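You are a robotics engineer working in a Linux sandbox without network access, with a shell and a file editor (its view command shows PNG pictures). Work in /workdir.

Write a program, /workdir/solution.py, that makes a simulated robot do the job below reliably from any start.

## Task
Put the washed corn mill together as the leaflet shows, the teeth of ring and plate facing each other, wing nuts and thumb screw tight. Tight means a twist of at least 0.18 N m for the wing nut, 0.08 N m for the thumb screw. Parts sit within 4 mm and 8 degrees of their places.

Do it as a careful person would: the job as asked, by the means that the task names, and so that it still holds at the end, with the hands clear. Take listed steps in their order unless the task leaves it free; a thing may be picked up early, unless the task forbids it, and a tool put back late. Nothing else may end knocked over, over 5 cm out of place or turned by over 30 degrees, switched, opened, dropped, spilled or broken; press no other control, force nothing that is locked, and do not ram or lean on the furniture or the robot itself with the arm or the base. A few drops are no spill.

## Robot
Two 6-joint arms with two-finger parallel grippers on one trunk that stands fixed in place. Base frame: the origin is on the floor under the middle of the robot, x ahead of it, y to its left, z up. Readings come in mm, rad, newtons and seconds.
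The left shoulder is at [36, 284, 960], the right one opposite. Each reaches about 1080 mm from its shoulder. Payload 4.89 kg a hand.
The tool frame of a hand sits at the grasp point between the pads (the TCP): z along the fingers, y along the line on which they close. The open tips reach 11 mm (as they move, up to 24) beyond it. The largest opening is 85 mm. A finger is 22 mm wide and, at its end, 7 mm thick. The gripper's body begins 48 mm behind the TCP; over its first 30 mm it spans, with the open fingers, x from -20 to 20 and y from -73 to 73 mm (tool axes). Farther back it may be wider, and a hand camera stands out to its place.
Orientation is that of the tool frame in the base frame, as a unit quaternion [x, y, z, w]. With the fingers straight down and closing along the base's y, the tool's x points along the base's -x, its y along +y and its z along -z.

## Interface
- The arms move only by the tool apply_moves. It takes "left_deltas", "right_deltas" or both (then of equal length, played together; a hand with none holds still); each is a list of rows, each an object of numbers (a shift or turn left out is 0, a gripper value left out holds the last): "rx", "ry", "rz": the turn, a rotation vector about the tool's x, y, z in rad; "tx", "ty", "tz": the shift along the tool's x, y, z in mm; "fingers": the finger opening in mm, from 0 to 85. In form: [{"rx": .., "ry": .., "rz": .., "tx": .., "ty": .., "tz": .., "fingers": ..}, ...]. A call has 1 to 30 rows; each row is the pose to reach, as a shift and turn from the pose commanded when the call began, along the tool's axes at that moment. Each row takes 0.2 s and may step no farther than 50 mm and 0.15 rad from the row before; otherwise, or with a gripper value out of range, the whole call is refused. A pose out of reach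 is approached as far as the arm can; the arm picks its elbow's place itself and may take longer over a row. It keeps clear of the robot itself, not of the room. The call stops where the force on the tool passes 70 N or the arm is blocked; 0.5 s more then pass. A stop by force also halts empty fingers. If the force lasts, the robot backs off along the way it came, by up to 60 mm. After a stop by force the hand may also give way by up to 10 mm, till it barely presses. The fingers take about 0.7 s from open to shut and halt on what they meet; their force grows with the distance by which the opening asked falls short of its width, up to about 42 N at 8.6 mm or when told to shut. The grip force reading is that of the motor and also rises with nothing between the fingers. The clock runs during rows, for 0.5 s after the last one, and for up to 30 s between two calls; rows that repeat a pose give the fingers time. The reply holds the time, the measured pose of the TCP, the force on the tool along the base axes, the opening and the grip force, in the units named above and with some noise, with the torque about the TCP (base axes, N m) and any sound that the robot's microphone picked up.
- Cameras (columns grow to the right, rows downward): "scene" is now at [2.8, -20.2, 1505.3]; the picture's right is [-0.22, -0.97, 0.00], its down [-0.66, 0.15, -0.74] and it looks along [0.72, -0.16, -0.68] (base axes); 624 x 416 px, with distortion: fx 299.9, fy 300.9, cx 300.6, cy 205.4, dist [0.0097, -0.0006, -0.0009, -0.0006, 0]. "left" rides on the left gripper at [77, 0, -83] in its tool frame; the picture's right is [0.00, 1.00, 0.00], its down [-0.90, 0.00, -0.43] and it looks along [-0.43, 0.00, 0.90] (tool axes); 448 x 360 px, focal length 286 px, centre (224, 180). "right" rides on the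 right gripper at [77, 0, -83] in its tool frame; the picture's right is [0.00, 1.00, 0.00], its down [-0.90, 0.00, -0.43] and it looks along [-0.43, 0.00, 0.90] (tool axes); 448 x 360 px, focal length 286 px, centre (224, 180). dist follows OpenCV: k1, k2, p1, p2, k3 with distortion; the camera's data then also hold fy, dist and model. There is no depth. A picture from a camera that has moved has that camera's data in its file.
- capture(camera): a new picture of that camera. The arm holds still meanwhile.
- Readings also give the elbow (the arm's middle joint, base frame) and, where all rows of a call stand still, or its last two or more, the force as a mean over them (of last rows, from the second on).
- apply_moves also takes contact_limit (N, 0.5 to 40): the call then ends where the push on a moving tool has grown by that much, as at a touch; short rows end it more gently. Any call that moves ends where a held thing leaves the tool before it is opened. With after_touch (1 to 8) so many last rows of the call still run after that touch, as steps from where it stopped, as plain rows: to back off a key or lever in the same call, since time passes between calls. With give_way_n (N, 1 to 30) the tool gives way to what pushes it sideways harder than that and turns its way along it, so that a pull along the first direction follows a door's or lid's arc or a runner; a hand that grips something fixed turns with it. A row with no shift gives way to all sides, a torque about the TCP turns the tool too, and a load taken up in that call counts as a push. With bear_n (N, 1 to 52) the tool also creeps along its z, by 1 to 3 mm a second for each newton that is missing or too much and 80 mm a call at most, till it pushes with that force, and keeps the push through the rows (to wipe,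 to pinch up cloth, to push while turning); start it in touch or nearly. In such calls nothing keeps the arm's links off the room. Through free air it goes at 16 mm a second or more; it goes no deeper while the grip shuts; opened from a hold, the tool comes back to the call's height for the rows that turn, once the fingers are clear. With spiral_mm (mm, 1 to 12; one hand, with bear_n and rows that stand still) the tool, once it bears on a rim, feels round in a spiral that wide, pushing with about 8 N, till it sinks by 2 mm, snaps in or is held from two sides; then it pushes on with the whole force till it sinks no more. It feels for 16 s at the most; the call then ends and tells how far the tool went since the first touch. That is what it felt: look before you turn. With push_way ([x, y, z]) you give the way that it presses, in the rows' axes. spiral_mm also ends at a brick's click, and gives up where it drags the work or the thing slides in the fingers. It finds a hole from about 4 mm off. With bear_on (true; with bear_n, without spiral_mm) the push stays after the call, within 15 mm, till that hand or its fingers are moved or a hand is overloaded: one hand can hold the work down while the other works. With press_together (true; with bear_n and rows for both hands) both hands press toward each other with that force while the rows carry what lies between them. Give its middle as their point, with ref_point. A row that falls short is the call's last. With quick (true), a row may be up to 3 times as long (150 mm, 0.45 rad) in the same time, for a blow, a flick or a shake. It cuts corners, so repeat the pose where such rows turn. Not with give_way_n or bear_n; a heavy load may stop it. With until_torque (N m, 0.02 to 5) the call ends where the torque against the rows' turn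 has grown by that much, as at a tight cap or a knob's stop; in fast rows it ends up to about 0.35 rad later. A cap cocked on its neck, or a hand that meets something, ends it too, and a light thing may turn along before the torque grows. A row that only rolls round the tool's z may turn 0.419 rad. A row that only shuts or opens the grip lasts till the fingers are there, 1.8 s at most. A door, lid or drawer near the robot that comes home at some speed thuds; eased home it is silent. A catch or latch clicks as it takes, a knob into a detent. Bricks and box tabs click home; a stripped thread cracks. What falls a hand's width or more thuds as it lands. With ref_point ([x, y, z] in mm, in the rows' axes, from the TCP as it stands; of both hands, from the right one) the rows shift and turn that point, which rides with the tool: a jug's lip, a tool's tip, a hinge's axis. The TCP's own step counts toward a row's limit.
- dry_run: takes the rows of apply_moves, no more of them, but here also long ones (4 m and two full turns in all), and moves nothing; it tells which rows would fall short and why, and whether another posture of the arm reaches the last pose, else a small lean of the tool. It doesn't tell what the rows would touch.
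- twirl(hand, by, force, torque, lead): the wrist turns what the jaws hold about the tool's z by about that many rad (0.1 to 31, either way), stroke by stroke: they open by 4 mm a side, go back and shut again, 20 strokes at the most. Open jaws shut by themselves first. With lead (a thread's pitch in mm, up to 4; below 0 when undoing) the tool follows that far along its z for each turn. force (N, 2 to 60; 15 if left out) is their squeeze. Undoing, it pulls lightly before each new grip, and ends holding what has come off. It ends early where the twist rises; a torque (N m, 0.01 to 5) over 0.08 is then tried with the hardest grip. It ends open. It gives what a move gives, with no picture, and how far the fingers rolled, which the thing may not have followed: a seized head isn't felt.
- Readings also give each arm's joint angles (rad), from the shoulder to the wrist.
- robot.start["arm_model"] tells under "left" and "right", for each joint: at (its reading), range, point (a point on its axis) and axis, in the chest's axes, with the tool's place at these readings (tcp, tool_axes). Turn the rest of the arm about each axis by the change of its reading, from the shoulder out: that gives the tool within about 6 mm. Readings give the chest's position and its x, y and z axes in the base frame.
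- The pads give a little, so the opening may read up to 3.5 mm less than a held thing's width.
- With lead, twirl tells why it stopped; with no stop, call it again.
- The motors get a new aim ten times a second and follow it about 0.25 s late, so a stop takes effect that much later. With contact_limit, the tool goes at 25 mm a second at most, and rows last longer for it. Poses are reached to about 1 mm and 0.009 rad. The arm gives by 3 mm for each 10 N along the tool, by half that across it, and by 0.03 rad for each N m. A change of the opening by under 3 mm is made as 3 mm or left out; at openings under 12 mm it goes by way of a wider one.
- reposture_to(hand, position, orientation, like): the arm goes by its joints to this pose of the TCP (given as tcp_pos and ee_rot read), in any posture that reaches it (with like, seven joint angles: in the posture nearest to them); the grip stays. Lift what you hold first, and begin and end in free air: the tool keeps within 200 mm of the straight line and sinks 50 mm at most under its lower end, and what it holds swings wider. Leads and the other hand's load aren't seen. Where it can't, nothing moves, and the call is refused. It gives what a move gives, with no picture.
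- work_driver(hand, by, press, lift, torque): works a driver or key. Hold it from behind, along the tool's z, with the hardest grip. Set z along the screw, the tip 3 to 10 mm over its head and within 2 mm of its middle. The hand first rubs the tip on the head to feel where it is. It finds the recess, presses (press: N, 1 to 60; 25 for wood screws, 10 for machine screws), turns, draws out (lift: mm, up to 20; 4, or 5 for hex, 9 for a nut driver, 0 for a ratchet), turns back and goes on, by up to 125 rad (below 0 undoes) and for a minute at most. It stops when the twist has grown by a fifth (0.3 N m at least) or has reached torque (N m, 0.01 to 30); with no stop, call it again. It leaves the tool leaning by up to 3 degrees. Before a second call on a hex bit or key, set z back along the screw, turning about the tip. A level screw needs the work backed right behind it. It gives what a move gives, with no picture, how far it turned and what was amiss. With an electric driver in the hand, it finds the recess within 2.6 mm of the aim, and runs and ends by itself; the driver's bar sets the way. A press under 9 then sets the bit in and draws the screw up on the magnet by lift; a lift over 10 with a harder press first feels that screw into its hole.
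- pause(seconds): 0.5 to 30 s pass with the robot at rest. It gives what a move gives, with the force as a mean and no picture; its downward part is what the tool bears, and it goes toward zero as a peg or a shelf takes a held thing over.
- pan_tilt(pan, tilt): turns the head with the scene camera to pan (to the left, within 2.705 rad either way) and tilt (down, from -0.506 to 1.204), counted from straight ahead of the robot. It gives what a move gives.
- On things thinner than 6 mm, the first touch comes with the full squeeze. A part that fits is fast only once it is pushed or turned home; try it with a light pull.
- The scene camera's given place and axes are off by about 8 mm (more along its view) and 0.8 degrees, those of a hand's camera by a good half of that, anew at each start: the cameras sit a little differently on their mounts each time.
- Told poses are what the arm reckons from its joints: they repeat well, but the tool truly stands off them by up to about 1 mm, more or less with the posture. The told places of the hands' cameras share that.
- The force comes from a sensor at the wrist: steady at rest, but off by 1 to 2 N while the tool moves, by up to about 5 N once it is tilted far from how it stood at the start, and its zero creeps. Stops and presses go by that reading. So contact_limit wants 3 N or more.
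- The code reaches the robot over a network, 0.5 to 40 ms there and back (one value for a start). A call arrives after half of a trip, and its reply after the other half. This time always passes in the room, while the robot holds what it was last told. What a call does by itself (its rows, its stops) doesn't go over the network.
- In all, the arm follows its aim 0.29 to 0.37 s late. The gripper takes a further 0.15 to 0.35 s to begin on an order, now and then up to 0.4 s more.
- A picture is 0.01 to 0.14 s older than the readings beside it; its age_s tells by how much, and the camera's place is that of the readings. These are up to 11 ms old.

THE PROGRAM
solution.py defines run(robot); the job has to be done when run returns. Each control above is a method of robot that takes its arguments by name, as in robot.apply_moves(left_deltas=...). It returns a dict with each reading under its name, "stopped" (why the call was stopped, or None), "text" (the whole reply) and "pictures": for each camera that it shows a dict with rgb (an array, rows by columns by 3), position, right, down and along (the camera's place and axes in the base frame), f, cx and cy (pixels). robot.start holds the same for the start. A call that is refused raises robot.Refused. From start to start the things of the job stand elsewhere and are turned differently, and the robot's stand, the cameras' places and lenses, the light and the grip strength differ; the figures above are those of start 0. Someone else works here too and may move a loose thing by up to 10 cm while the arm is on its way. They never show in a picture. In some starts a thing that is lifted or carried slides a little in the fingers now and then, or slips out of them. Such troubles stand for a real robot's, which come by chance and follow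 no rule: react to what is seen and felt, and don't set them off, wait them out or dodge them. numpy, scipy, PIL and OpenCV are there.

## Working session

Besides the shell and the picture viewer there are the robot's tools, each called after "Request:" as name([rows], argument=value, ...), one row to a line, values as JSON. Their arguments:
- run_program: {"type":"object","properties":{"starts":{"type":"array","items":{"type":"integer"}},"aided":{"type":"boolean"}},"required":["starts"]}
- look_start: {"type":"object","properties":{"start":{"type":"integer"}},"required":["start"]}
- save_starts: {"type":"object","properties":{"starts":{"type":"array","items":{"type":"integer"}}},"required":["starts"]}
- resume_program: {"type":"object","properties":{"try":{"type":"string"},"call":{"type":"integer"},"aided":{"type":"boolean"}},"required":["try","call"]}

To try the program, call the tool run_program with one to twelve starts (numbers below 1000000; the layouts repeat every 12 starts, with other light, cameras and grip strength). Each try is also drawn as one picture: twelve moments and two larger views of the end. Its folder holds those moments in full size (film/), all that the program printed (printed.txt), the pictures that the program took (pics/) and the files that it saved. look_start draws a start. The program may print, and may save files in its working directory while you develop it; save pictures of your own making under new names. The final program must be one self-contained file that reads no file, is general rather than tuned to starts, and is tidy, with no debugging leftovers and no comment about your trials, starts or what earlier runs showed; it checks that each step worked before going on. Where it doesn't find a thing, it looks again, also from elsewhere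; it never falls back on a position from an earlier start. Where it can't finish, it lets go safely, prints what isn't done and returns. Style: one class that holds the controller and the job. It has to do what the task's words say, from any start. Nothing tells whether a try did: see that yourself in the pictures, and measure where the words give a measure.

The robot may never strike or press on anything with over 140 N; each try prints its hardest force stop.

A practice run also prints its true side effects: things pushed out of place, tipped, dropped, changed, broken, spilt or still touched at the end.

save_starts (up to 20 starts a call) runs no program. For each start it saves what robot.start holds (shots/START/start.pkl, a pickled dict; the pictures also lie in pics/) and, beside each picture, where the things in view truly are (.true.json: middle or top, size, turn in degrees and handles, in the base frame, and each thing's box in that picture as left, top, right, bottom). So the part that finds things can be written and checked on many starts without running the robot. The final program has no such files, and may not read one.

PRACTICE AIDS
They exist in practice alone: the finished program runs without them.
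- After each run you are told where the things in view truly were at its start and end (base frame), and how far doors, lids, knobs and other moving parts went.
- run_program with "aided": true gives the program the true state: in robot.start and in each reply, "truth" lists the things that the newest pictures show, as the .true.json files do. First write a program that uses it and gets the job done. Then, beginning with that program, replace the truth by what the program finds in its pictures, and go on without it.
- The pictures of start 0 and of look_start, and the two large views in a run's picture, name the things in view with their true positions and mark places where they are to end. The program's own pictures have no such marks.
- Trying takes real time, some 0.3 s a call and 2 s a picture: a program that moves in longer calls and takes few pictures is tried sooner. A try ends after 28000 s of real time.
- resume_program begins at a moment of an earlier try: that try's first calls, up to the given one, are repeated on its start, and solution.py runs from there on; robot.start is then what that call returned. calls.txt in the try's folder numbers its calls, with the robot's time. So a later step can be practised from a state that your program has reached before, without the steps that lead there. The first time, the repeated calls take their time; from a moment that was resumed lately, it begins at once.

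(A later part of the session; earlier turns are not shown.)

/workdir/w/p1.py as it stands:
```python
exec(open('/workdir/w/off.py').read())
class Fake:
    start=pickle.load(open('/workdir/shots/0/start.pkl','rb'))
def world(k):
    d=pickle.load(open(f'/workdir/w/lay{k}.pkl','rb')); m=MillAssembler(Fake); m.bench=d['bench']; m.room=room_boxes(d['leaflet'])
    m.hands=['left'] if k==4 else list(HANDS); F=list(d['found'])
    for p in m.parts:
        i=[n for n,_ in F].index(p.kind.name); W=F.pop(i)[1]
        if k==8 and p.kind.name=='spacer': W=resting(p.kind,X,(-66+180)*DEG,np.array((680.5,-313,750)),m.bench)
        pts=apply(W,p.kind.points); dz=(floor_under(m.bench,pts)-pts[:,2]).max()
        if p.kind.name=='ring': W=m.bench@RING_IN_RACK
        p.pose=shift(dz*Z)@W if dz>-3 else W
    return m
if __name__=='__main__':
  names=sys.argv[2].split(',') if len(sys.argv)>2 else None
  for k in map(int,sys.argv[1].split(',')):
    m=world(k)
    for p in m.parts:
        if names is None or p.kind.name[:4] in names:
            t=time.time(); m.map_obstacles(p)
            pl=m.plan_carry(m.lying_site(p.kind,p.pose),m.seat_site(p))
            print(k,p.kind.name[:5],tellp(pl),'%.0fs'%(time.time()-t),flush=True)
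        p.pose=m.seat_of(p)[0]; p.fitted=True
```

```bash
cd /workdir && wc -l src/*.py && cat w/build.py w/final.py
```

```text
   261 src/a_geometry.py
   225 src/b_models.py
   333 src/c_arm.py
   493 src/d_vision.py
   240 src/e_motion.py
   317 src/f_looking.py
   359 src/g_planning.py
   267 src/h_handling.py
    87 src/i_threads.py
   114 src/j_job.py
  2696 total
import sys,glob
# build.py driver [run call]
s=''.join(open(f).read() for f in sorted(glob.glob('/workdir/src/*.py')))+open('/workdir/w/dev.py').read()
if len(sys.argv)>2:
    d=glob.glob(f'/workdir/runs/{sys.argv[2]}*')[0]; s+='CK=%r\nCKN=%s\n'%(open(f'{d}/ck{sys.argv[3]}.pkl','rb').read(),sys.argv[3])
open('/workdir/solution.py','w').write(s+open(f'/workdir/w/{sys.argv[1]}.py').read())
import glob
s=''.join(l for f in sorted(glob.glob('/workdir/src/*.py')) for l in open(f) if not l.rstrip().endswith('#DBG'))
open('/workdir/solution.py','w').write(s+'\n\ndef run(robot):\n    MillAssembler(robot).assemble()\n')
```

```bash
cd /workdir && cat src/j_job.py src/h_handling.py
```

```text
    # -------------------------------------------------------------------------------- the job

    def bring(self, part, aside=False):
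        """Takes a part to its seat, or else to a place on the table from where it can go there.
        Where no hand can get at it, it makes room."""
        self.map_obstacles(part)
        plan, to_seat = self.plan_move(part, aside)
        if plan is None:
            hindrance = None if aside else self.hindrance(part)
            if hindrance is None:
                self.push_aside(part)
            else:
                self.put_aside(hindrance)
            return
        for visit in (plan.take, plan.put):
            self.find_ways(visit, self.best_way_out)
        try:
            self.take(part, plan.take)
            if to_seat:
                self.put(plan.put)
            else:
                self.lay_down(plan.put)
        except Setback as setback:
            distrust(part.kind, plan.take.grasp, 0.15 if isinstance(setback, Slip) else 1.5)
            raise

    def put_aside(self, part):
        if not self.is_near_seat(part):
            self.examine(part)
        self.bring(part, aside=True)

    def in_the_way(self, part):
        """The loose parts that lie close to a part's way into its seat."""
        way = cKDTree(self.sweep_of(part))
        return [loose for loose in self.parts
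                if loose is not part and not loose.fitted and loose.pose is not None
                and way.query(apply(loose.pose, loose.kind.coarse))[0].min() < 45]

    def recover(self):
        """Gets the hands into free air, and lays down what they hold."""
        for hand in self.hands:
            self.get_clear(hand)
        self.check_hold()
        if self.hold is None:
            return
        hold = self.hold
        grasp = SimpleNamespace(held=hold.held, tool=inverse(hold.held), grip=hold.grasp.grip, sound=True, cost=0)
        kind = with_grasps(SimpleNamespace(**vars(hold.part.kind)), [grasp])
        leans = [0 * Z] + [0.6 * direction(azimuth * DEG, np.pi / 2) for azimuth in range(0, 360, 90)]
        stops = self.stopovers(kind, [grasp.tool[:3, :3] @ unit(lean - Z) for lean in leans])
        for stop in sorted(stops, key=lambda stop: stop.cost + stop.least[HANDS.index(hold.hand), 0]):
            site = stop.make()
            plan = self.plan_carry(site, site, [hold.hand])
            if plan is not None:
                self.lay_down(plan.put)
                return
        raise Setback(f"there is nowhere to lay the {kind.name} down")

    def advance(self, part):
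        """Looks at a part and does the next thing that it needs."""
        if self.is_near_seat(part):
            self.inspect(part)
        if part.fitted:
            if not part.tight:
                self.tighten(part)
                self.doubted.append(part)
            return
        for loose in self.in_the_way(part):
            self.put_aside(loose)
        if not self.is_near_seat(part):
            self.examine(part)
            if self.is_near_seat(part):
                return
        self.bring(part)

    def undone(self):
        return [part for part in self.parts if not (part.fitted and part.tight)]

    def work(self):
        """Goes through the leaflet. A part is left behind only when it is seen to be in place."""
        while self.doubted or self.undone():
            part = (self.doubted or self.undone())[0]
            part.steps += 1
            step_begins(self, part)  #DBG
            if part.steps > PATIENCE:
                raise Setback(f"the {part.kind.name} could not be fitted")
            try:
                self.recover()
                if self.doubted:
                    self.inspect(self.doubted.pop(0))
                else:
                    self.advance(part)
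            except (Setback, self.robot.Refused) as setback:
                print(f"Setback: {setback}.")

    def withdraw(self):
        """Leaves the hands empty and clear of the work."""
        try:
            self.recover()
            for hand in self.hands:
                self.travel(hand, FOLDED)
        except (Setback, self.robot.Refused) as setback:
            print(f"Setback: {setback}.")

    def assemble(self):
        try:
            self.get_bearings()
            self.work()
        except (Setback, self.robot.Refused) as setback:
            print(f"Giving up: {setback}.")
        self.withdraw()
        names = [part.kind.name for part in self.undone()]
        print("Not done: " + ", ".join(names) if names else "The mill is put together.")

    # ------------------------------------------------------------------------------- handling

    def check_hold(self):
        """Notices by the fingers' opening that a part has slipped. What is still caught between
        them is let go if it has next to no way to fall."""
        hold = self.hold
        if hold is None:
            return
        if self.state["stopped"]:
            self.state = self.robot.pause(seconds=0.8)
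        part, opening = hold.part, self.opening(hold.hand)
        if opening > max(hold.opening - 4, hold.opening / 2):
            return
        part.pose = self.tool(hold.hand) @ hold.held
        aloft = (part.pose - set_on_floor(part.kind, part.pose, self.bench))[2, 3] > 20
        if opening > 2 and aloft and not self.is_near_seat(part):
            hold.opening, hold.slid = opening, np.inf
            raise Slip(f"the {part.kind.name} has turned in the fingers")
        self.hold, part.fell, part.last_seen = None, True, apply(part.pose, part.kind.shape.middle)
        seat = self.seat_of(part)[0] if part is self.undone()[0] else None
        if seat is not None and norm((part.pose - seat)[:2, 3]) < 70 + part.clear:
            self.doubt_last_part()
            part.pose = part.pose if self.is_near_seat(part) else seat
        else:
            part.pose = None if aloft else part.pose
        self.draw_back(hold)
        raise Slip(f"the {part.kind.name} slipped out of the fingers")

    def doubt_last_part(self):
        self.doubted = [part for part in self.parts if part.fitted][-1:]

    def carry(self, hand, waypoints, step=20.0, contact_limit=14):
        """Moves the tool gently among the things, where it is not meant to touch any."""
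        arrived = self.follow(hand, waypoints, step, contact_limit=contact_limit)
        self.check_hold()
        if not arrived:
            raise Setback("the hand was held up")

    def go_to(self, hand, side, tool):
        self.take_turn(hand)
        arrived = self.travel(hand, joints_for(hand, tool, side))
        self.check_hold()
        if not arrived:
            raise Setback("the arm did not get through")

    def reach_in(self, hand, tool):
        """Takes an empty hand from free air to a pose among the things."""
        way = self.best_way_out(hand, 1, tool, self.opening(hand), 1.0)
        if way is None:
            raise Setback("the hand finds no way in")
        self.go_to(hand, 1, way[-1])
        self.carry(hand, [way[0], tool])

    def get_clear(self, hand):
        """Takes a hand that is among the things out into free air."""
        for _ in range(6):
            tool, opening, load = self.tool(hand), self.opening(hand), self.load(hand)
            if self.may_travel(hand, self.joints(hand), opening, load):
                return
            least = self.hand_clearance(tool, hand_boxes(opening, opening), 3.0) - 0.5
            way = (self.best_way_out(hand, self.side(hand), tool, opening, least, load=load)
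                   or self.best_way_out(hand, self.side(hand), tool, opening, least))
            self.follow(hand, way or [shift(10 * Z) @ tool @ shift(-15 * Z)], step=8, contact_limit=15)

    def touch_down(self, hand):
        """Lets finger tips that are just above the table sink until they brush it."""
        tips = apply(self.tool(hand), corners_of(*hand_boxes(self.opening(hand), self.opening(hand))))
        height = (tips[:, 2] - floor_under(self.bench, tips)).min()
        if not self.follow(hand, [shift(-min(height + 3, 7) * Z) @ self.aim[hand]], step=0.6, contact_limit=3):
            self.follow(hand, [shift(1.5 * Z) @ self.aim[hand]])
        print("  touch down", round(height, 1), self.force(hand))  #DBG

    def take(self, part, visit):
        """Picks a part up, after a last look from just above it."""
        hand, kind, width = visit.hand, part.kind, visit.grasp.grip.width
        self.map_obstacles()
        self.set_fingers(hand, width + ROOM_TO_OPEN)
        self.go_to(hand, visit.side, visit.empty[-1])
        way = polyline([visit.tool] + visit.empty, 15)
        near = [tool for tool in way if apart(tool, visit.tool) < 40]
        self.carry(hand, way[len(near) - 1:][::-1])
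        view = self.picture(hand)
        blockers = self.neighbours(part, visit.tool[:3, 3])
        doubt = (1.2, 1.2, 0.3, 0.003, 0.003, 0.5 / kind.shape.radius)
        seen = fit_pose(kind.shape, part.pose, [view], doubt, (4, 3, 2, 1.2, 0.8), blockers)
        shown = support(kind.shape, seen, [view], blockers)
        correction = seen @ inverse(part.pose)
        self.sort_out([view], part)  #DBG
        print("  pre-grasp", round(shown, 2), round(likeness(kind, seen, [view], blockers), 2), (seen - part.pose)[:3, 3], turn_of(correction) / DEG, err(self, kind, seen))  #DBG
        show(view, [(kind.shape, seen)], blockers)  #DBG
        if shown < SHOWN_ENOUGH or difference(kind, seen, part.pose) > 6:
            raise Setback(f"the {kind.name} is no longer where it was")
        tool = correction @ visit.tool
        if not self.follow(hand, [correction @ there for there in near[-2::-1]] + [tool], 5, contact_limit=8):
            if apart(self.tool(hand), tool) > 2.5:
                raise Setback(f"the fingers did not get round the {kind.name}")
            self.follow(hand, [self.aim[hand] @ shift(-Z)])
        elif lies_low(kind, seen):
            self.touch_down(hand)
        print("  at grasp", six_of(inverse(tool) @ self.tool(hand)), self.force(hand))  #DBG
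        self.set_fingers(hand, 0)
        print("  closed", width, self.opening(hand), self.state[hand + "_gripper_force"], self.force(hand))  #DBG
        least = np.clip(width - 4.5, 1.5, 8 if visit.grasp.grip.rough else OPEN)
        if not least < self.opening(hand) < width + 3.5:
            self.set_fingers(hand, width + ROOM_TO_OPEN)
            raise Setback(f"the fingers did not close well on the {kind.name}")
        self.hold = SimpleNamespace(part=part, hand=hand, held=inverse(self.tool(hand)) @ seen,
                                    grasp=visit.grasp, opening=self.opening(hand), slid=0.0)
        part.fell = part.fitted = False
        self.map_obstacles(part)
        if not self.follow(hand, [correction @ visit.loaded[0]], step=5, contact_limit=20):
            self.check_hold()
            self.let_go(visit)
            raise Setback(f"the {kind.name} does not come free")
        self.carry(hand, visit.loaded[1:], step=12)
        print("  lifted", self.opening(hand), self.force(hand), self.torque(hand))  #DBG

    def look_in_hand(self):
        """Measures how the held part sits between the fingers. Gives the picture and its drift.

        One picture tells little about distance and tilt, so these are left as they are unless the
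        part has plainly slid."""
        hold, shape = self.hold, self.hold.part.kind.shape
        view = self.picture(hold.hand)
        where, middle = view.tool @ hold.held, view.tool[:3, 3]
        drift = self.drift(view, [(shape, where)])
        blockers = [(solid_, drift @ there) for solid_, there in self.neighbours(hold.part, middle, 200)]
        note_known(view, blockers)
        expected = tally(shape, where, [view], blockers)[1]
        if expected < 0.35 * tally(shape, where, [view])[1]:
            print("  in hand hidden")  #DBG
            return view, drift
        sight = frame(middle + 15 * view.tool[:3, 2] - view.pose[:3, 3], view.tool[:3, 1], middle)

        def fitted(start, doubt):
            there = fit_pose(shape, start, [view], doubt, (6, 4, 3, 2, 1.2, 0.8), blockers, sight)
            return support(shape, there, [view], blockers, 0.8 * expected), there

        as_before = support(shape, where, [view], blockers) + 0.03, where
        shown, where = max(as_before, fitted(where, (1.5, 1.0, 0.08, 0.02, 0.004, 0.02)), key=by_score)
        kept = shown  #DBG
        if shown < STILL_THERE:
            best = max((fitted(view.tool @ slid @ hold.held, (2, 1.0, 2, 0.03, 0.05, 0.03))
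                        for slid in SLIDES), key=by_score)
            if best[0] > 1.6 * shown:
                shown, where = best
        held = inverse(view.tool) @ where
        print("  in hand", round(kept, 2), round(shown, 2), (held - hold.held)[:3, 3], turn_of(held @ inverse(hold.held)) / DEG, err(self, hold.part.kind, where))  #DBG
        show(view, [(shape, where)], blockers)  #DBG
        if shown < SHOWN_ENOUGH:
            hold.slid = np.inf
        else:
            hold.slid += norm((held @ inverse(hold.held))[:3] @ (0, 0, 15, 1) - 15 * Z)
            hold.held = held
        return view, drift

    def drift(self, view, blockers):
        """The shift, across the line of sight, between where the mill is reckoned to be and where
        a near picture shows it."""
        fixed = [(MILL, self.bench)] + [(part.kind.shape, part.pose) for part in self.parts if part.fitted]

        def place(x, where):
            return shift(x) @ inverse(view.pose) @ where

        sightings = [(view, shape, partial(place, where=where),
                      blockers + [item for item in fixed if item[1] is not where]) for shape, where in fixed]
        return shift(view.pose[:3, :3] @ fit_edges(sightings, (0.6, 0.6, 0.03), (3, 2, 1.2, 0.8)))

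    def line_up(self):
        """Looks at the held part before its seat. Gives the tool pose that puts it there."""
        (view, drift), hold = self.look_in_hand(), self.hold
        where = view.tool @ hold.held
        tool = nearest_alike(hold.part, drift @ self.seat_of(hold.part)[0], where) @ inverse(hold.held)
        clearance = self.hand_clearance(tool, hand_boxes(hold.opening, hold.opening + ROOM_TO_OPEN), 0)
        print("  drift", drift[:3, 3], "clearance", round(clearance, 1))  #DBG
        if (hold.slid > (4.5 if hold.part.thread else 25) or clearance < -2.5
                or self.posture_at(hold.hand, self.side(hold.hand), tool) is None):
            raise Slip(f"the {hold.part.kind.name} has slid too far in the fingers")
        return tool

    def push_home(self, tool):
        """Pushes the held part into its seat, feeling round for the way where it is held up."""
        hand, part = self.hold.hand, self.hold.part
        seat, out = self.seat_of(part)
        lead = seat[:3, 3] + ((apply(seat, part.kind.shape.corners) - seat[:3, 3]) @ out).min() * out
        home = (part.guided - part.thread.started / 2 if part.thread
                else min(0.72 * part.guided, 4.0) if out[2] > 0.9 else 1.8)
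        across = frame(out, tool[:3, 1] + 0.1 * tool[:3, 0])[:3, :2]
        gap = part.guided + 1
        for number, offset in enumerate(PECKS):
            goal = shift(across @ offset) @ tool
            self.follow(hand, [shift((gap + 3) * out) @ goal], contact_limit=12)
            skew = (self.tool(hand) - goal)[:3, :3] @ apply(inverse(tool), lead)
            goal = shift((skew @ out) * out - skew) @ goal
            self.follow(hand, [shift(depth * out) @ goal for depth in (gap + 2, home - (5 if part.thread else 9))],
                        step=1.0 if part.thread else 2.5, contact_limit=4 if part.thread else min(6 + 3 * number, 12))
            gap = (self.tool(hand) - goal)[:3, 3] @ out
            print("  pushed", offset, "gap", round(gap, 1), "skew", round(norm(skew), 1), (self.tool(hand) - goal)[:3, 3] - gap * out, self.force(hand))  #DBG
            self.check_hold()
            if gap < home:
                return
            self.follow(hand, [shift(3 * out) @ self.aim[hand]])
            if number % 8 == 0:
                tool = self.line_up()
        self.doubt_last_part()
        raise Setback(f"the {part.kind.name} does not go in")

    def put(self, visit):
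        """Carries the held part to its seat, pushes it home and lets go of it."""
        hand, part = visit.hand, self.hold.part
        out = self.seat_of(part)[1]
        self.go_to(hand, visit.side, visit.loaded[-1])
        self.look_in_hand()
        self.carry(hand, visit.loaded[-2::-1])
        try:
            tool = self.line_up()
            if part.clear > part.guided + 15:
                self.carry(hand, [shift(gap * out) @ tool for gap in (part.clear, part.guided + 8)],
                           step=5, contact_limit=8)
                tool = self.line_up()
            self.push_home(tool)
        except Setback:
            if self.hold is not None:
                back = (visit.loaded[0] - self.aim[hand])[:3, 3] @ out
                self.follow(hand, [shift(back * out) @ self.aim[hand]], step=5, contact_limit=25)
            raise
        self.let_go(visit)

    def let_go(self, visit):
        hold, self.hold = self.hold, None
        hold.part.pose, hold.part.last_seen = self.tool(hold.hand) @ hold.held, visit.pose[:3, 3]
        self.draw_back(hold, [self.aim[hold.hand] @ inverse(visit.tool) @ visit.empty[0], *visit.empty])

    def draw_back(self, hold, planned=()):
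        """Opens the fingers and draws them away from what they held."""
        hand, opening = hold.hand, max(hold.opening, hold.grasp.grip.width - 3) + ROOM_TO_OPEN
        self.set_fingers(hand, opening)
        tool = self.aim[hand]
        least = self.hand_clearance(tool, hand_boxes(opening, opening), 3.0) - 0.5
        way = self.best_way_out(hand, self.side(hand), tool, opening, least,
                                left=apply(hold.held, hold.part.kind.coarse))
        self.map_obstacles()
        self.carry(hand, way or list(planned))

    def lay_down(self, visit):
        """Carries the held part to a place on the table and sets it down."""
        hand, kind = visit.hand, self.hold.part.kind
        self.go_to(hand, visit.side, visit.loaded[-1])
        self.carry(hand, visit.loaded[-2::-1])
        self.look_in_hand()
        tool = set_on_floor(kind, visit.tool @ self.hold.held, self.bench) @ inverse(self.hold.held)
        if self.follow(hand, [shift(4 * Z) @ tool], step=5, contact_limit=5):
            self.follow(hand, [shift(-3 * Z) @ tool], step=1, contact_limit=4)
        print("  laid", (self.tool(hand) - tool)[:3, 3], self.force(hand))  #DBG
        self.let_go(visit)

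    def push_aside(self, part):
        self.map_obstacles(part)
        push = self.plan_push(part)
        self.map_obstacles()
        self.set_fingers(push.hand, 0)
        self.go_to(push.hand, push.side, push.way_in[0])
        self.carry(push.hand, push.way_in[1:], contact_limit=8)
        went = self.follow(push.hand, [push.end], step=4, contact_limit=10)
        part.pose = shift((self.tool(push.hand) - push.way_in[-1])[:3, 3]) @ part.pose
        self.carry(push.hand, push.way_out if went else push.way_in[::-1])
```

```bash
cd /workdir && export OMP_NUM_THREADS=1 && cat w/p4.py && cat w/t4.py w/t10.py w/dev.py && (time python w/p4.py 0,4 2>&1 | cut -c1-200 | tail -40)
```

```text
exec(open('/workdir/w/p1.py').read().split("if __name__")[0])
import builtins
V=len(sys.argv)>2
def print(*a,**k):
    if V: builtins.print(*a,**k,flush=True)
# p4.py 3,8:4,6:5 [v]
for a in sys.argv[1].split(','):
    k,*only=map(int,a.split(':')); m=world(k)
    for i,p in enumerate(m.parts):
        if not only or i in only:
            t=time.time(); o=[]
            def aside(q):
                m.map_obstacles(q); pl,_=m.plan_move(q,True); o.append('aside %s %s'%(q.kind.name,tellp(pl)))
                if pl: q.pose=pl.put.pose
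            for q in m.in_the_way(p): aside(q)
            for hop in range(5):
                m.map_obstacles(p); pl,seat=m.plan_move(p,False)
                if pl is None:
                    try: aside(m.hindrance(p)); continue
                    except Setback as e: o.append(str(e)); break
                if seat: o.append(tellp(pl)); break
                p.pose=pl.put.pose; o.append('VIA '+tellp(pl)+' up%s'%p.pose[2,:3].round(1))
            if len(o)>1 or pl is None or pl.cost>8 or V: builtins.print(k,i,p.kind.name[:5],' >> '.join(o),'%.0fs'%(time.time()-t),flush=True)
        p.pose=m.seat_of(p)[0]; p.fitted=True

def run(robot):
    m=begin(robot); MOST[0]=4
    if CK is not None: m.get_bearings=lambda:None
    try: m.assemble()
    except Exception: print(traceback.format_exc())
    dump(m,m.robot)

# practice-only: lets go of the load at random moments to exercise the recovery
DROPS=2; TIGHTEN=False; LOOK=True; FUSE=(1,17); ONLY=None
class Clumsy(MillAssembler):
    def send(s,hand,tools,fingers=None,**o):
        h=s.hold
        if h is None or h.hand!=hand or fingers is not None: return super().send(hand,tools,fingers,**o)
        if not hasattr(h,'fuse'): h.fuse=s.dice.uniform(*FUSE) if getattr(h.part,'drops',0)<DROPS else 1e9
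        prev=s.aim[hand]
        for k,t in enumerate(tools):
            h.fuse-=max(0.2,apart(prev,t)/25*('contact_limit' in o)); prev=t
            if h.fuse<0: break
        else: return super().send(hand,tools,fingers,**o)
        a=max(k-4,0)
        if a and not super().send(hand,tools[:a],**o): return False
        T=tools[a:k+(2 if 'contact_limit' in o else 4)]
        rows=[dict(zip(("tx","ty","tz","rx","ry","rz"),six_of(inverse(s.aim[hand])@t).round(5).tolist())) for t in T]
        rows[k-a]['fingers']=min(h.opening+14,85)
        s.robot.apply_moves(**{hand+'_deltas':rows},**o)
        s.state=s.robot.apply_moves(**{hand+'_deltas':[dict(fingers=0)]}); s.aim[hand]=s.tool(hand)
        s.state['stopped']='left the tool'; h.fuse=1e9; h.part.drops=getattr(h.part,'drops',0)+1; SETBACKS[0]-=1; h.part.steps=min(h.part.steps,2)
        s.fell=h.part,apply(tools[k]@h.held,h.part.kind.shape.middle)
        print('DROP',h.part.kind.name,'from',apply(inverse(s.bench),s.fell[1]).round())
        return False
    def recover(s):
        super().recover()
        if getattr(s,'fell',None) and LOOK:
            (part,at),s.fell=s.fell,None; s.map_obstacles(); s.robot.tag='drop%d %s'%(s.robot.n,part.kind.name); at=at*(1,1,0)+(0,0,760); t=None
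            for toward in (direction(np.pi,0.3),direction(2.1,0.8),direction(-2.1,0.8)):
                for hand in s.nearest_hands(at,s.hands):
                    if s.look(hand,at,s.bench[:3,:3]@toward,300,slack=0.6) is not None: break
                tr=[t for t in s.robot.truth or [] if t['name']==NAME.get(part.kind.name,part.kind.name) and all(p is part or p.pose is None or p.kind is not part.kind or norm(apply(p.pose,p.kind.shape.middle)-t['centre'])>10 for p in s.parts)]
                if tr: t=tr[0]; at=np.array(t['centre'])
            print('LANDED',s.robot.tag,t and (apply(inverse(s.bench),at).round(),t['size'],t.get('tilt')),'near seat' if part.pose is not None else ''); s.robot.tag=''; checkpoint(s)
    def scan(s,targets,toward=Z):
        return super().scan(targets,toward) if toward[2]>0.99 else []
MillAssembler=Clumsy
def run(robot):
    m=begin(robot); MOST[0]=2; m.dice=np.random.default_rng(int(abs(robot.start['pictures']['left']['rgb'].sum())) if CK is None else CKN)
    try:
        if CK is None: m.get_bearings()
        for p in m.parts:
            if not TIGHTEN and p.thread: p.guided_=p.guided
        if not TIGHTEN: m.undone=lambda:[p for p in m.parts if not p.fitted and not getattr(p,'skip',0)]
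        while m.undone():
            try: m.work()
            except Setback as e:
                p=m.undone()[0]; print('SKIP',p.kind.name,e); m.doubted=[]
                for q in m.parts:
                    if q is p or q.on is p or q.kind.name in {'auger':('plate','collar','spacer','crank','thumb screw'),'yoke':('wing nut',)}.get(p.kind.name,()): q.skip=1
                if m.hold: h=m.hold.hand; m.hold.part.pose=None; m.hold=None; m.set_fingers(h,85)
        m.withdraw()
    except Exception: print(traceback.format_exc())
    dump(m,m.robot)


# ================= development harness (not part of the final program)
import pickle, time, traceback
np.set_printoptions(precision=2,suppress=True,linewidth=160)
W_BENCH=shift((880,-30.5,740.3))
def true_world(robot):
    t=[t for t in robot.start['truth'] if t['name']=='crank'][0]
    R=turn(Z*(t['yaw']+90)*DEG); return shift(np.array(t['centre'])-apply(R,[925,-359,830]))@R
class Tap:
    def __init__(s,r): s.r=r; s.start=r.start; s.Refused=r.Refused; s.n=0; s.log=[]; s.state=r.start; s.tag=''; s.truth=r.start.get('truth')
    def __getattr__(s,name):
        def call(**kw):
            out=getattr(s.r,name)(**kw); s.n+=1
            if out.get('truth'): s.truth=out['truth']
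            if name=='capture':
                s.log.append(dict(n=s.n,cam=kw['camera'],tag=s.tag,truth=out.get('truth'),data={k:v for k,v in out['pictures'][kw['camera']].items() if k!='rgb'},state={k:v for k,v in s.state.items() if k not in('pictures','text','truth')}))
            elif 'clock' in out: s.state=out
            with open('calls.pkl','ab') as f: pickle.dump(dict(s.log[-1],name=name) if name=='capture' else dict(n=s.n,name=name,kw={k:np.array([list(r.values())[:6] for r in v],np.float32) if k.endswith('deltas') else v for k,v in kw.items()},state={k:v for k,v in out.items() if k not in('pictures','text','truth')}),f)
            if out.get('stopped') or any(w in out['text'] for w in('out of reach','leant','sound','heard')):
                print(f'[{s.n}]',name,'|'.join(l for l in out['text'].split('\n') if not l.startswith(('left_','right_','chest','head','clock','left joints','right joints','stops so','hardest'))))
            return out
        return call
def dump(m,tap):
    pickle.dump(tap.log,open('log.pkl','wb')); pickle.dump(dict(told=m.told_mount,mount=m.mount,bench=m.bench,hands=m.hands),open('cal.pkl','wb'))
NAME={'auger':'feed auger','ring':'grinding ring','plate':'grinding plate','collar':'brass collar','spacer':'nylon spacer','lid':'wooden hopper lid','cup':'small enamel cup'}
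def err(m,kind,W):
    if W is None: return ''
    c=apply(W,kind.shape.middle); s='at %s up %s'%(apply(inverse(m.bench),c).round(1),W[2,:3].round(2))
    tr=[np.array(t['centre']) for t in m.robot.truth or [] if t['name']==NAME.get(kind.name,kind.name)]
    return s+(' err %s'%min((c-t for t in tr),key=norm).round(1) if tr else '')
def tell(v):
    z=v.tool[:3,2]; return 'lean%d az%d s%d c%.1f'%(angle_between(-z,Z)/DEG,np.arctan2(-z[1],-z[0])/DEG,v.side,v.clearance)
def tellp(pl):
    if pl is None: return 'NONE'
    g=pl.take.grasp; a=apply(g.held,g.grip.at)
    return '%s %.1f w%d ox%.0f d%.1f | %s | %s'%(pl.take.hand[0],pl.cost,g.grip.width,a[0],tip_reach(g.grip.width)-a[2],tell(pl.take),tell(pl.put))
SHOWN=[0]
def show(v,items,blockers=()):
    im=cv2.resize((255*(v.image[...,::-1]/255.)**0.7).astype(np.uint8),None,fx=2,fy=2,interpolation=cv2.INTER_CUBIC)
    for i,(sh,T) in enumerate(items):
        bl=[x for j,x in enumerate(items) if j!=i] if blockers is True else blockers
        for p in (outline(v,sh,inverse(v.pose)@T,bl,most=300).pixels+0.5)*2-0.5: cv2.circle(im,tuple((p*16).astype(int)),10,(0,255,0) if i==0 else (255,0,255),-1,cv2.LINE_AA,4)
    c=np.clip((project(v,apply(items[0][1],items[0][0].middle))*2).astype(int),(200,200),(696,520))
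    SHOWN[0]+=1; cv2.imwrite('v%03d_%d_%d.jpg'%(SHOWN[0],*c),im)
def checkpoint(m,**extra):
    n=m.robot.n; print('== checkpoint',n,'clock',m.state['clock'],'cpu %.0f'%time.process_time(),'pic',SHOWN[0],'MB',__import__('resource').getrusage(0).ru_maxrss//1024)
    pickle.dump(dict(told=m.told_mount,mount=m.mount,bench=m.bench,hands=m.hands,room=m.room,aim=m.aim,hold=m.hold and dict(vars(m.hold),part=[p is m.hold.part for p in m.parts].index(True)),extra=extra,
        parts=[{k:v for k,v in vars(p).items() if k in('pose','fitted','tight','last_seen','fell')} for p in m.parts]),open(f'ck{n}.pkl','wb'))
def restore(m,f):
    d=pickle.loads(f); m.told_mount,m.mount,m.bench,m.hands,m.room,m.aim=[d[k] for k in('told','mount','bench','hands','room','aim')]
    if d.get('hold'): m.hold=SimpleNamespace(**dict(d['hold'],part=m.parts[d['hold']['part']]))
    for p,q in zip(m.parts,d['parts']): vars(p).update(q)
    m.map_obstacles(); return d['extra']
CK=None
def begin(robot):
    global print
    import builtins,re
    log=open('log.txt','w')
    def print(*a,**k): SETBACKS[0]+=str(a[0]).startswith('Setback'); log.write(re.sub(r' +',' ',' '.join(map(str,a))).replace('[ ','[').replace(' ]',']')+'\n'); log.flush()
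    tap=Tap(robot)
    if CK is not None:
        d=dict(f=1,cx=1,cy=1,rgb=np.zeros((4,4,3)),right=X,down=Y,along=Z,position=X)
        tap.start=dict(robot.start,pictures=dict(left=d,right=d))
        if 'left_tcp_pos' not in tap.start: tap.start=dict(tap.pause(seconds=0.5),pictures=dict(left=d,right=d))
        tap.n+=CKN
    m=MillAssembler(tap); m.extra=restore(m,CK) if CK is not None else None
    return m

SETBACKS=[0]; MOST=[6]
def step_begins(m,part):
    if part.steps==1: print('#####',part.kind.name); SETBACKS[0]=0
    checkpoint(m)
    if SETBACKS[0]>=MOST[0]: raise Setback('dev limit')
0 2 plate VIA l 8.6 w58 ox-0 d2.5 | lean21 az62 s1 c1.4 | lean70 az155 s1 c6.0 up[-0.3 -1.   0. ] >> l 2.4 w24 ox8 d11.0 | lean14 az-30 s1 c6.0 | lean21 az133 s1 c4.9 7s
0 5 wing  VIA r 4.1 w34 ox5 d4.5 | lean10 az122 s1 c2.3 | lean10 az119 s1 c3.5 up[0. 1. 0.] >> r 6.7 w34 ox-8 d4.5 | lean65 az-60 s1 c4.4 | lean24 az-150 s1 c2.2 7s
0 6 wing  VIA r 9.8 w34 ox0 d2.5 | lean2 az-94 s1 c0.7 | lean4 az-150 s1 c5.6 up[ 0. -1.  0.] >> l 5.2 w34 ox-8 d7.0 | lean55 az-150 s1 c2.5 | lean35 az179 s1 c6.0 7s
0 7 space VIA r 9.6 w28 ox-3 d4.5 | lean28 az-147 s1 c3.9 | lean19 az-80 s1 c6.0 up[-0.  1. -0.] >> r 3.3 w27 ox-8 d7.0 | lean4 az-120 s1 c5.0 | lean4 az-90 s1 c2.8 16s
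0 8 crank aside lid r 1.0 w23 ox-0 d11.0 | lean9 az-176 s1 c6.0 | lean9 az179 s1 c6.0 >> r 1.5 w26 ox2 d11.0 | lean8 az89 s1 c5.3 | lean10 az89 s1 c5.8 7s
0 9 thumb VIA r 5.1 w23 ox0 d2.5 | lean0 az34 s1 c3.8 | lean3 az-60 s1 c2.8 up[ 0.   1.  -0.2] >> r 7.2 w23 ox-9 d4.5 | lean63 az-60 s1 c2.1 | lean40 az179 s1 c5.0 6s
0 12 cup l 8.7 w60 ox0 d7.0 | lean68 az120 s-1 c6.0 | lean70 az179 s-1 c1.6 3s
4 6 wing  VIA l 9.2 w35 ox5 d4.5 | lean9 az152 s1 c3.3 | lean9 az-5 s1 c3.5 up[ 0. -1.  0.] >> l 5.2 w34 ox-8 d7.0 | lean59 az14 s1 c2.9 | lean30 az-135 s1 c6.0 6s
4 8 crank aside hopper l 0.9 w4 ox-0 d11.0 | lean0 az-49 s1 c6.0 | lean0 az134 s1 c6.0 >> aside lid l 0.9 w23 ox0 d11.0 | lean1 az-79 s1 c6.0 | lean0 az134 s1 c6.0 >> l 1.3 w26 ox2 d11.0 | lean0 az-47
real	1m19.519s
user	1m18.552s
sys	0m0.356s
```

```bash
cd /workdir && export OMP_NUM_THREADS=1 && (python w/p4.py 2,3,5,6,7 > /tmp/p4a.txt 2>&1 &) ; python w/p4.py 8,9,10,11 > /tmp/p4b.txt 2>&1; sleep 45; cat /tmp/p4a.txt /tmp/p4b.txt | awk '{print substr($0,1,60) " ... " substr($0,length($0)-60)}'
```

```text
2 5 wing  VIA r 3.2 w34 ox0 d4.5 | lean6 az-78 s1 c3.5 | lea ... ox-5 d4.5 | lean59 az-150 s-1 c1.4 | lean29 az149 s1 c1.5 12s
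2 6 wing  VIA r 9.4 w20 ox6 d4.5 | lean20 az87 s1 c3.0 | lea ... 34 ox8 d4.5 | lean45 az179 s1 c3.7 | lean44 az-135 s1 c4.8 7s
2 8 crank aside lid r 1.0 w23 ox-0 d11.0 | lean9 az157 s1 c6 ... .5 w26 ox2 d11.0 | lean1 az-96 s1 c4.8 | lean0 az4 s1 c6.0 7s
2 9 thumb VIA r 6.2 w23 ox0 d2.5 | lean6 az-44 s1 c2.4 | lea ... 23 ox-9 d4.5 | lean53 az149 s1 c1.7 | lean49 az179 s1 c4.3 5s
2 12 cup r 8.8 w60 ox0 d7.0 | lean69 az178 s-1 c6.0 | lean69 ... 0 ox0 d7.0 | lean69 az178 s-1 c6.0 | lean69 az179 s-1 c1.6 2s
3 0 auger VIA l 2.7 w14 ox0 d4.5 | lean11 az177 s1 c4.6 | le ...  w14 ox0 d11.0 | lean0 az89 s1 c4.8 | lean30 az179 s1 c3.0 2s
3 6 wing  VIA r 9.5 w35 ox5 d7.0 | lean0 az-159 s1 c2.0 | le ... 34 ox-8 d7.0 | lean55 az149 s1 c2.5 | lean34 az179 s1 c6.0 6s
3 8 crank aside lid r 1.1 w23 ox0 d11.0 | lean15 az-118 s1 c ... 5 w26 ox2 d11.0 | lean8 az90 s1 c5.5 | lean10 az89 s1 c5.8 6s
3 12 cup l 8.8 w60 ox-2 d7.0 | lean75 az133 s-1 c6.0 | lean7 ...  ox-2 d7.0 | lean75 az133 s-1 c6.0 | lean74 az179 s-1 c3.4 1s
5 2 plate VIA r 2.4 w24 ox-0 d4.5 | lean10 az-178 s1 c6.0 |  ... w24 ox-8 d7.0 | lean44 az119 s1 c5.9 | lean44 az89 s1 c5.0 7s
5 6 wing  VIA l 10.0 w30 ox-4 d7.0 | lean0 az-170 s1 c3.9 |  ... 34 ox-8 d7.0 | lean55 az179 s1 c2.5 | lean34 az179 s1 c6.0 8s
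5 7 space aside crank r 1.4 w26 ox-0 d11.0 | lean18 az90 s1  ...  w27 ox8 d4.5 | lean18 az-104 s1 c2.0 | lean9 az89 s1 c2.2 8s
5 9 thumb r 9.7 w23 ox-9 d2.5 | lean59 az-62 s1 c1.5 | lean4 ... 23 ox-9 d2.5 | lean59 az-62 s1 c1.5 | lean49 az179 s1 c5.0 4s
5 12 cup r 8.6 w60 ox-2 d7.0 | lean74 az-105 s-1 c6.0 | lean ... ox-2 d7.0 | lean74 az-105 s-1 c6.0 | lean74 az179 s-1 c3.4 3s
6 5 wing  aside crank r 1.0 w26 ox-0 d11.0 | lean8 az89 s1 c ...  ox-8 d4.5 | lean65 az-59 s1 c4.4 | lean24 az-149 s1 c2.2 13s
6 6 wing  VIA r 3.2 w34 ox0 d4.5 | lean6 az133 s1 c3.6 | lea ...  ox-8 d7.0 | lean55 az-149 s1 c2.5 | lean34 az-179 s1 c6.0 7s
6 8 crank aside lid r 3.0 w23 ox-2 d7.0 | lean39 az-164 s1 c ... w26 ox2 d11.0 | lean8 az-179 s1 c6.0 | lean10 az90 s1 c5.8 7s
6 12 cup r 8.8 w60 ox0 d7.0 | lean70 az-121 s-1 c6.0 | lean6 ... ox0 d7.0 | lean70 az-121 s-1 c6.0 | lean69 az-179 s-1 c1.6 5s
7 5 wing  VIA r 3.3 w34 ox5 d4.5 | lean4 az-117 s1 c4.0 | le ... 4 ox-8 d4.5 | lean64 az-60 s1 c4.4 | lean25 az-150 s1 c2.2 8s
7 6 wing  VIA l 5.0 w34 ox8 d4.5 | lean30 az179 s1 c3.4 | le ... 4 ox-8 d7.0 | lean49 az-120 s1 c2.2 | lean40 az179 s1 c6.0 5s
7 8 crank aside lid r 2.8 w23 ox-0 d11.0 | lean45 az-166 s1  ... 5 w26 ox2 d11.0 | lean8 az89 s1 c5.1 | lean10 az89 s1 c5.8 6s
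7 12 cup r 8.6 w60 ox-2 d7.0 | lean75 az-105 s-1 c6.0 | lean ... ox-2 d7.0 | lean75 az-105 s-1 c6.0 | lean75 az179 s-1 c3.4 3s
8 2 plate VIA l 3.6 w58 ox-5 d11.0 | lean54 az-162 s1 c3.7 | ... w24 ox8 d11.0 | lean14 az89 s1 c6.0 | lean21 az133 s1 c4.9 7s
8 4 yoke VIA l 15.2 w33 ox-0 d2.5 | lean29 az137 s1 c0.7 | l ... 21 ox2 d11.0 | lean15 az-120 s1 c6.0 | lean15 az89 s1 c6.0 4s
8 5 wing  VIA r 9.8 w30 ox4 d4.5 | lean10 az42 s1 c3.3 | lea ... w34 ox-5 d4.5 | lean59 az89 s1 c1.4 | lean30 az104 s1 c2.2 8s
8 8 crank aside lid l 1.7 w23 ox0 d11.0 | lean29 az150 s1 c6 ... 5 w26 ox2 d11.0 | lean8 az90 s1 c5.3 | lean10 az89 s1 c5.8 7s
8 9 thumb l 8.8 w23 ox-9 d4.5 | lean54 az104 s1 c0.8 | lean4 ... 23 ox-9 d4.5 | lean54 az104 s1 c0.8 | lean49 az179 s1 c4.3 4s
8 12 cup r 8.6 w60 ox-2 d7.0 | lean75 az-104 s-1 c6.0 | lean ... ox-2 d7.0 | lean75 az-104 s-1 c6.0 | lean74 az179 s-1 c3.4 3s
9 5 wing  VIA r 7.1 w34 ox8 d2.5 | lean23 az118 s1 c1.9 | le ... 34 ox-5 d4.5 | lean59 az149 s1 c1.4 | lean30 az149 s1 c1.5 7s
9 6 wing  VIA r 11.1 w30 ox-6 d7.0 | lean0 az152 s1 c4.1 | l ... 4 ox-8 d7.0 | lean59 az-120 s1 c2.9 | lean30 az179 s1 c6.0 7s
9 9 thumb r 8.6 w23 ox-9 d4.5 | lean50 az-142 s1 c0.8 | lean ... 3 ox-9 d4.5 | lean50 az-142 s1 c0.8 | lean50 az179 s1 c4.3 4s
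9 12 cup r 8.7 w60 ox-2 d7.0 | lean76 az-119 s-1 c5.6 | lean ... ox-2 d7.0 | lean76 az-119 s-1 c5.6 | lean75 az179 s-1 c3.4 3s
10 2 plate VIA r 2.2 w24 ox-0 d4.5 | lean5 az-168 s1 c6.0 |  ...  w24 ox8 d7.0 | lean45 az135 s1 c6.0 | lean45 az90 s1 c5.0 6s
10 5 wing  VIA l 3.1 w34 ox0 d4.5 | lean5 az20 s1 c3.6 | lea ... 4 ox-8 d4.5 | lean65 az-89 s1 c4.4 | lean24 az-149 s1 c2.2 7s
10 8 crank aside lid r 1.0 w23 ox-0 d11.0 | lean10 az167 s1  ... 4 w26 ox2 d11.0 | lean8 az89 s1 c6.0 | lean10 az90 s1 c5.8 6s
10 9 thumb VIA r 5.1 w23 ox0 d2.5 | lean0 az4 s1 c3.8 | lean ... 3 ox-9 d4.5 | lean53 az-89 s1 c1.7 | lean49 az-179 s1 c4.3 5s
10 12 cup r 8.5 w60 ox0 d7.0 | lean74 az-164 s-1 c5.4 | lean ... ox0 d7.0 | lean74 az-164 s-1 c5.4 | lean74 az-179 s-1 c3.4 2s
11 2 plate VIA r 2.5 w24 ox0 d4.5 | lean16 az-164 s1 c6.0 |  ... w24 ox8 d7.0 | lean45 az-105 s1 c5.9 | lean45 az89 s1 c5.0 6s
11 3 colla r 8.5 w21 ox-7 d2.5 | lean26 az-102 s1 c0.8 | lea ...  ox-7 d2.5 | lean26 az-102 s1 c0.8 | lean28 az118 s1 c3.1 12s
11 4 yoke VIA l 1.0 w21 ox0 d11.0 | lean10 az81 s1 c6.0 | le ... 1 ox-2 d11.0 | lean10 az-120 s1 c6.0 | lean9 az-90 s1 c6.0 3s
11 5 wing  VIA l 9.5 w20 ox6 d4.5 | lean19 az-151 s1 c2.9 |  ... ox-8 d4.5 | lean65 az-150 s-1 c4.4 | lean24 az-150 s1 c2.2 9s
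11 6 wing  VIA r 8.7 w20 ox-6 d4.5 | lean9 az69 s1 c3.6 | le ... 4 ox-8 d7.0 | lean59 az-150 s1 c2.9 | lean29 az179 s1 c6.0 5s
11 8 crank aside lid r 1.5 w23 ox0 d11.0 | lean25 az-134 s1  ... 5 w26 ox2 d11.0 | lean8 az91 s1 c5.2 | lean10 az89 s1 c5.8 7s
11 9 thumb VIA r 5.1 w23 ox0 d2.5 | lean0 az-35 s1 c3.7 | le ... 3 ox-9 d4.5 | lean53 az-120 s1 c1.7 | lean49 az179 s1 c4.3 5s
11 12 cup r 8.9 w60 ox0 d7.0 | lean71 az-177 s-1 c6.0 | lean ...  ox0 d7.0 | lean71 az-177 s-1 c6.0 | lean69 az179 s-1 c1.6 2s
```

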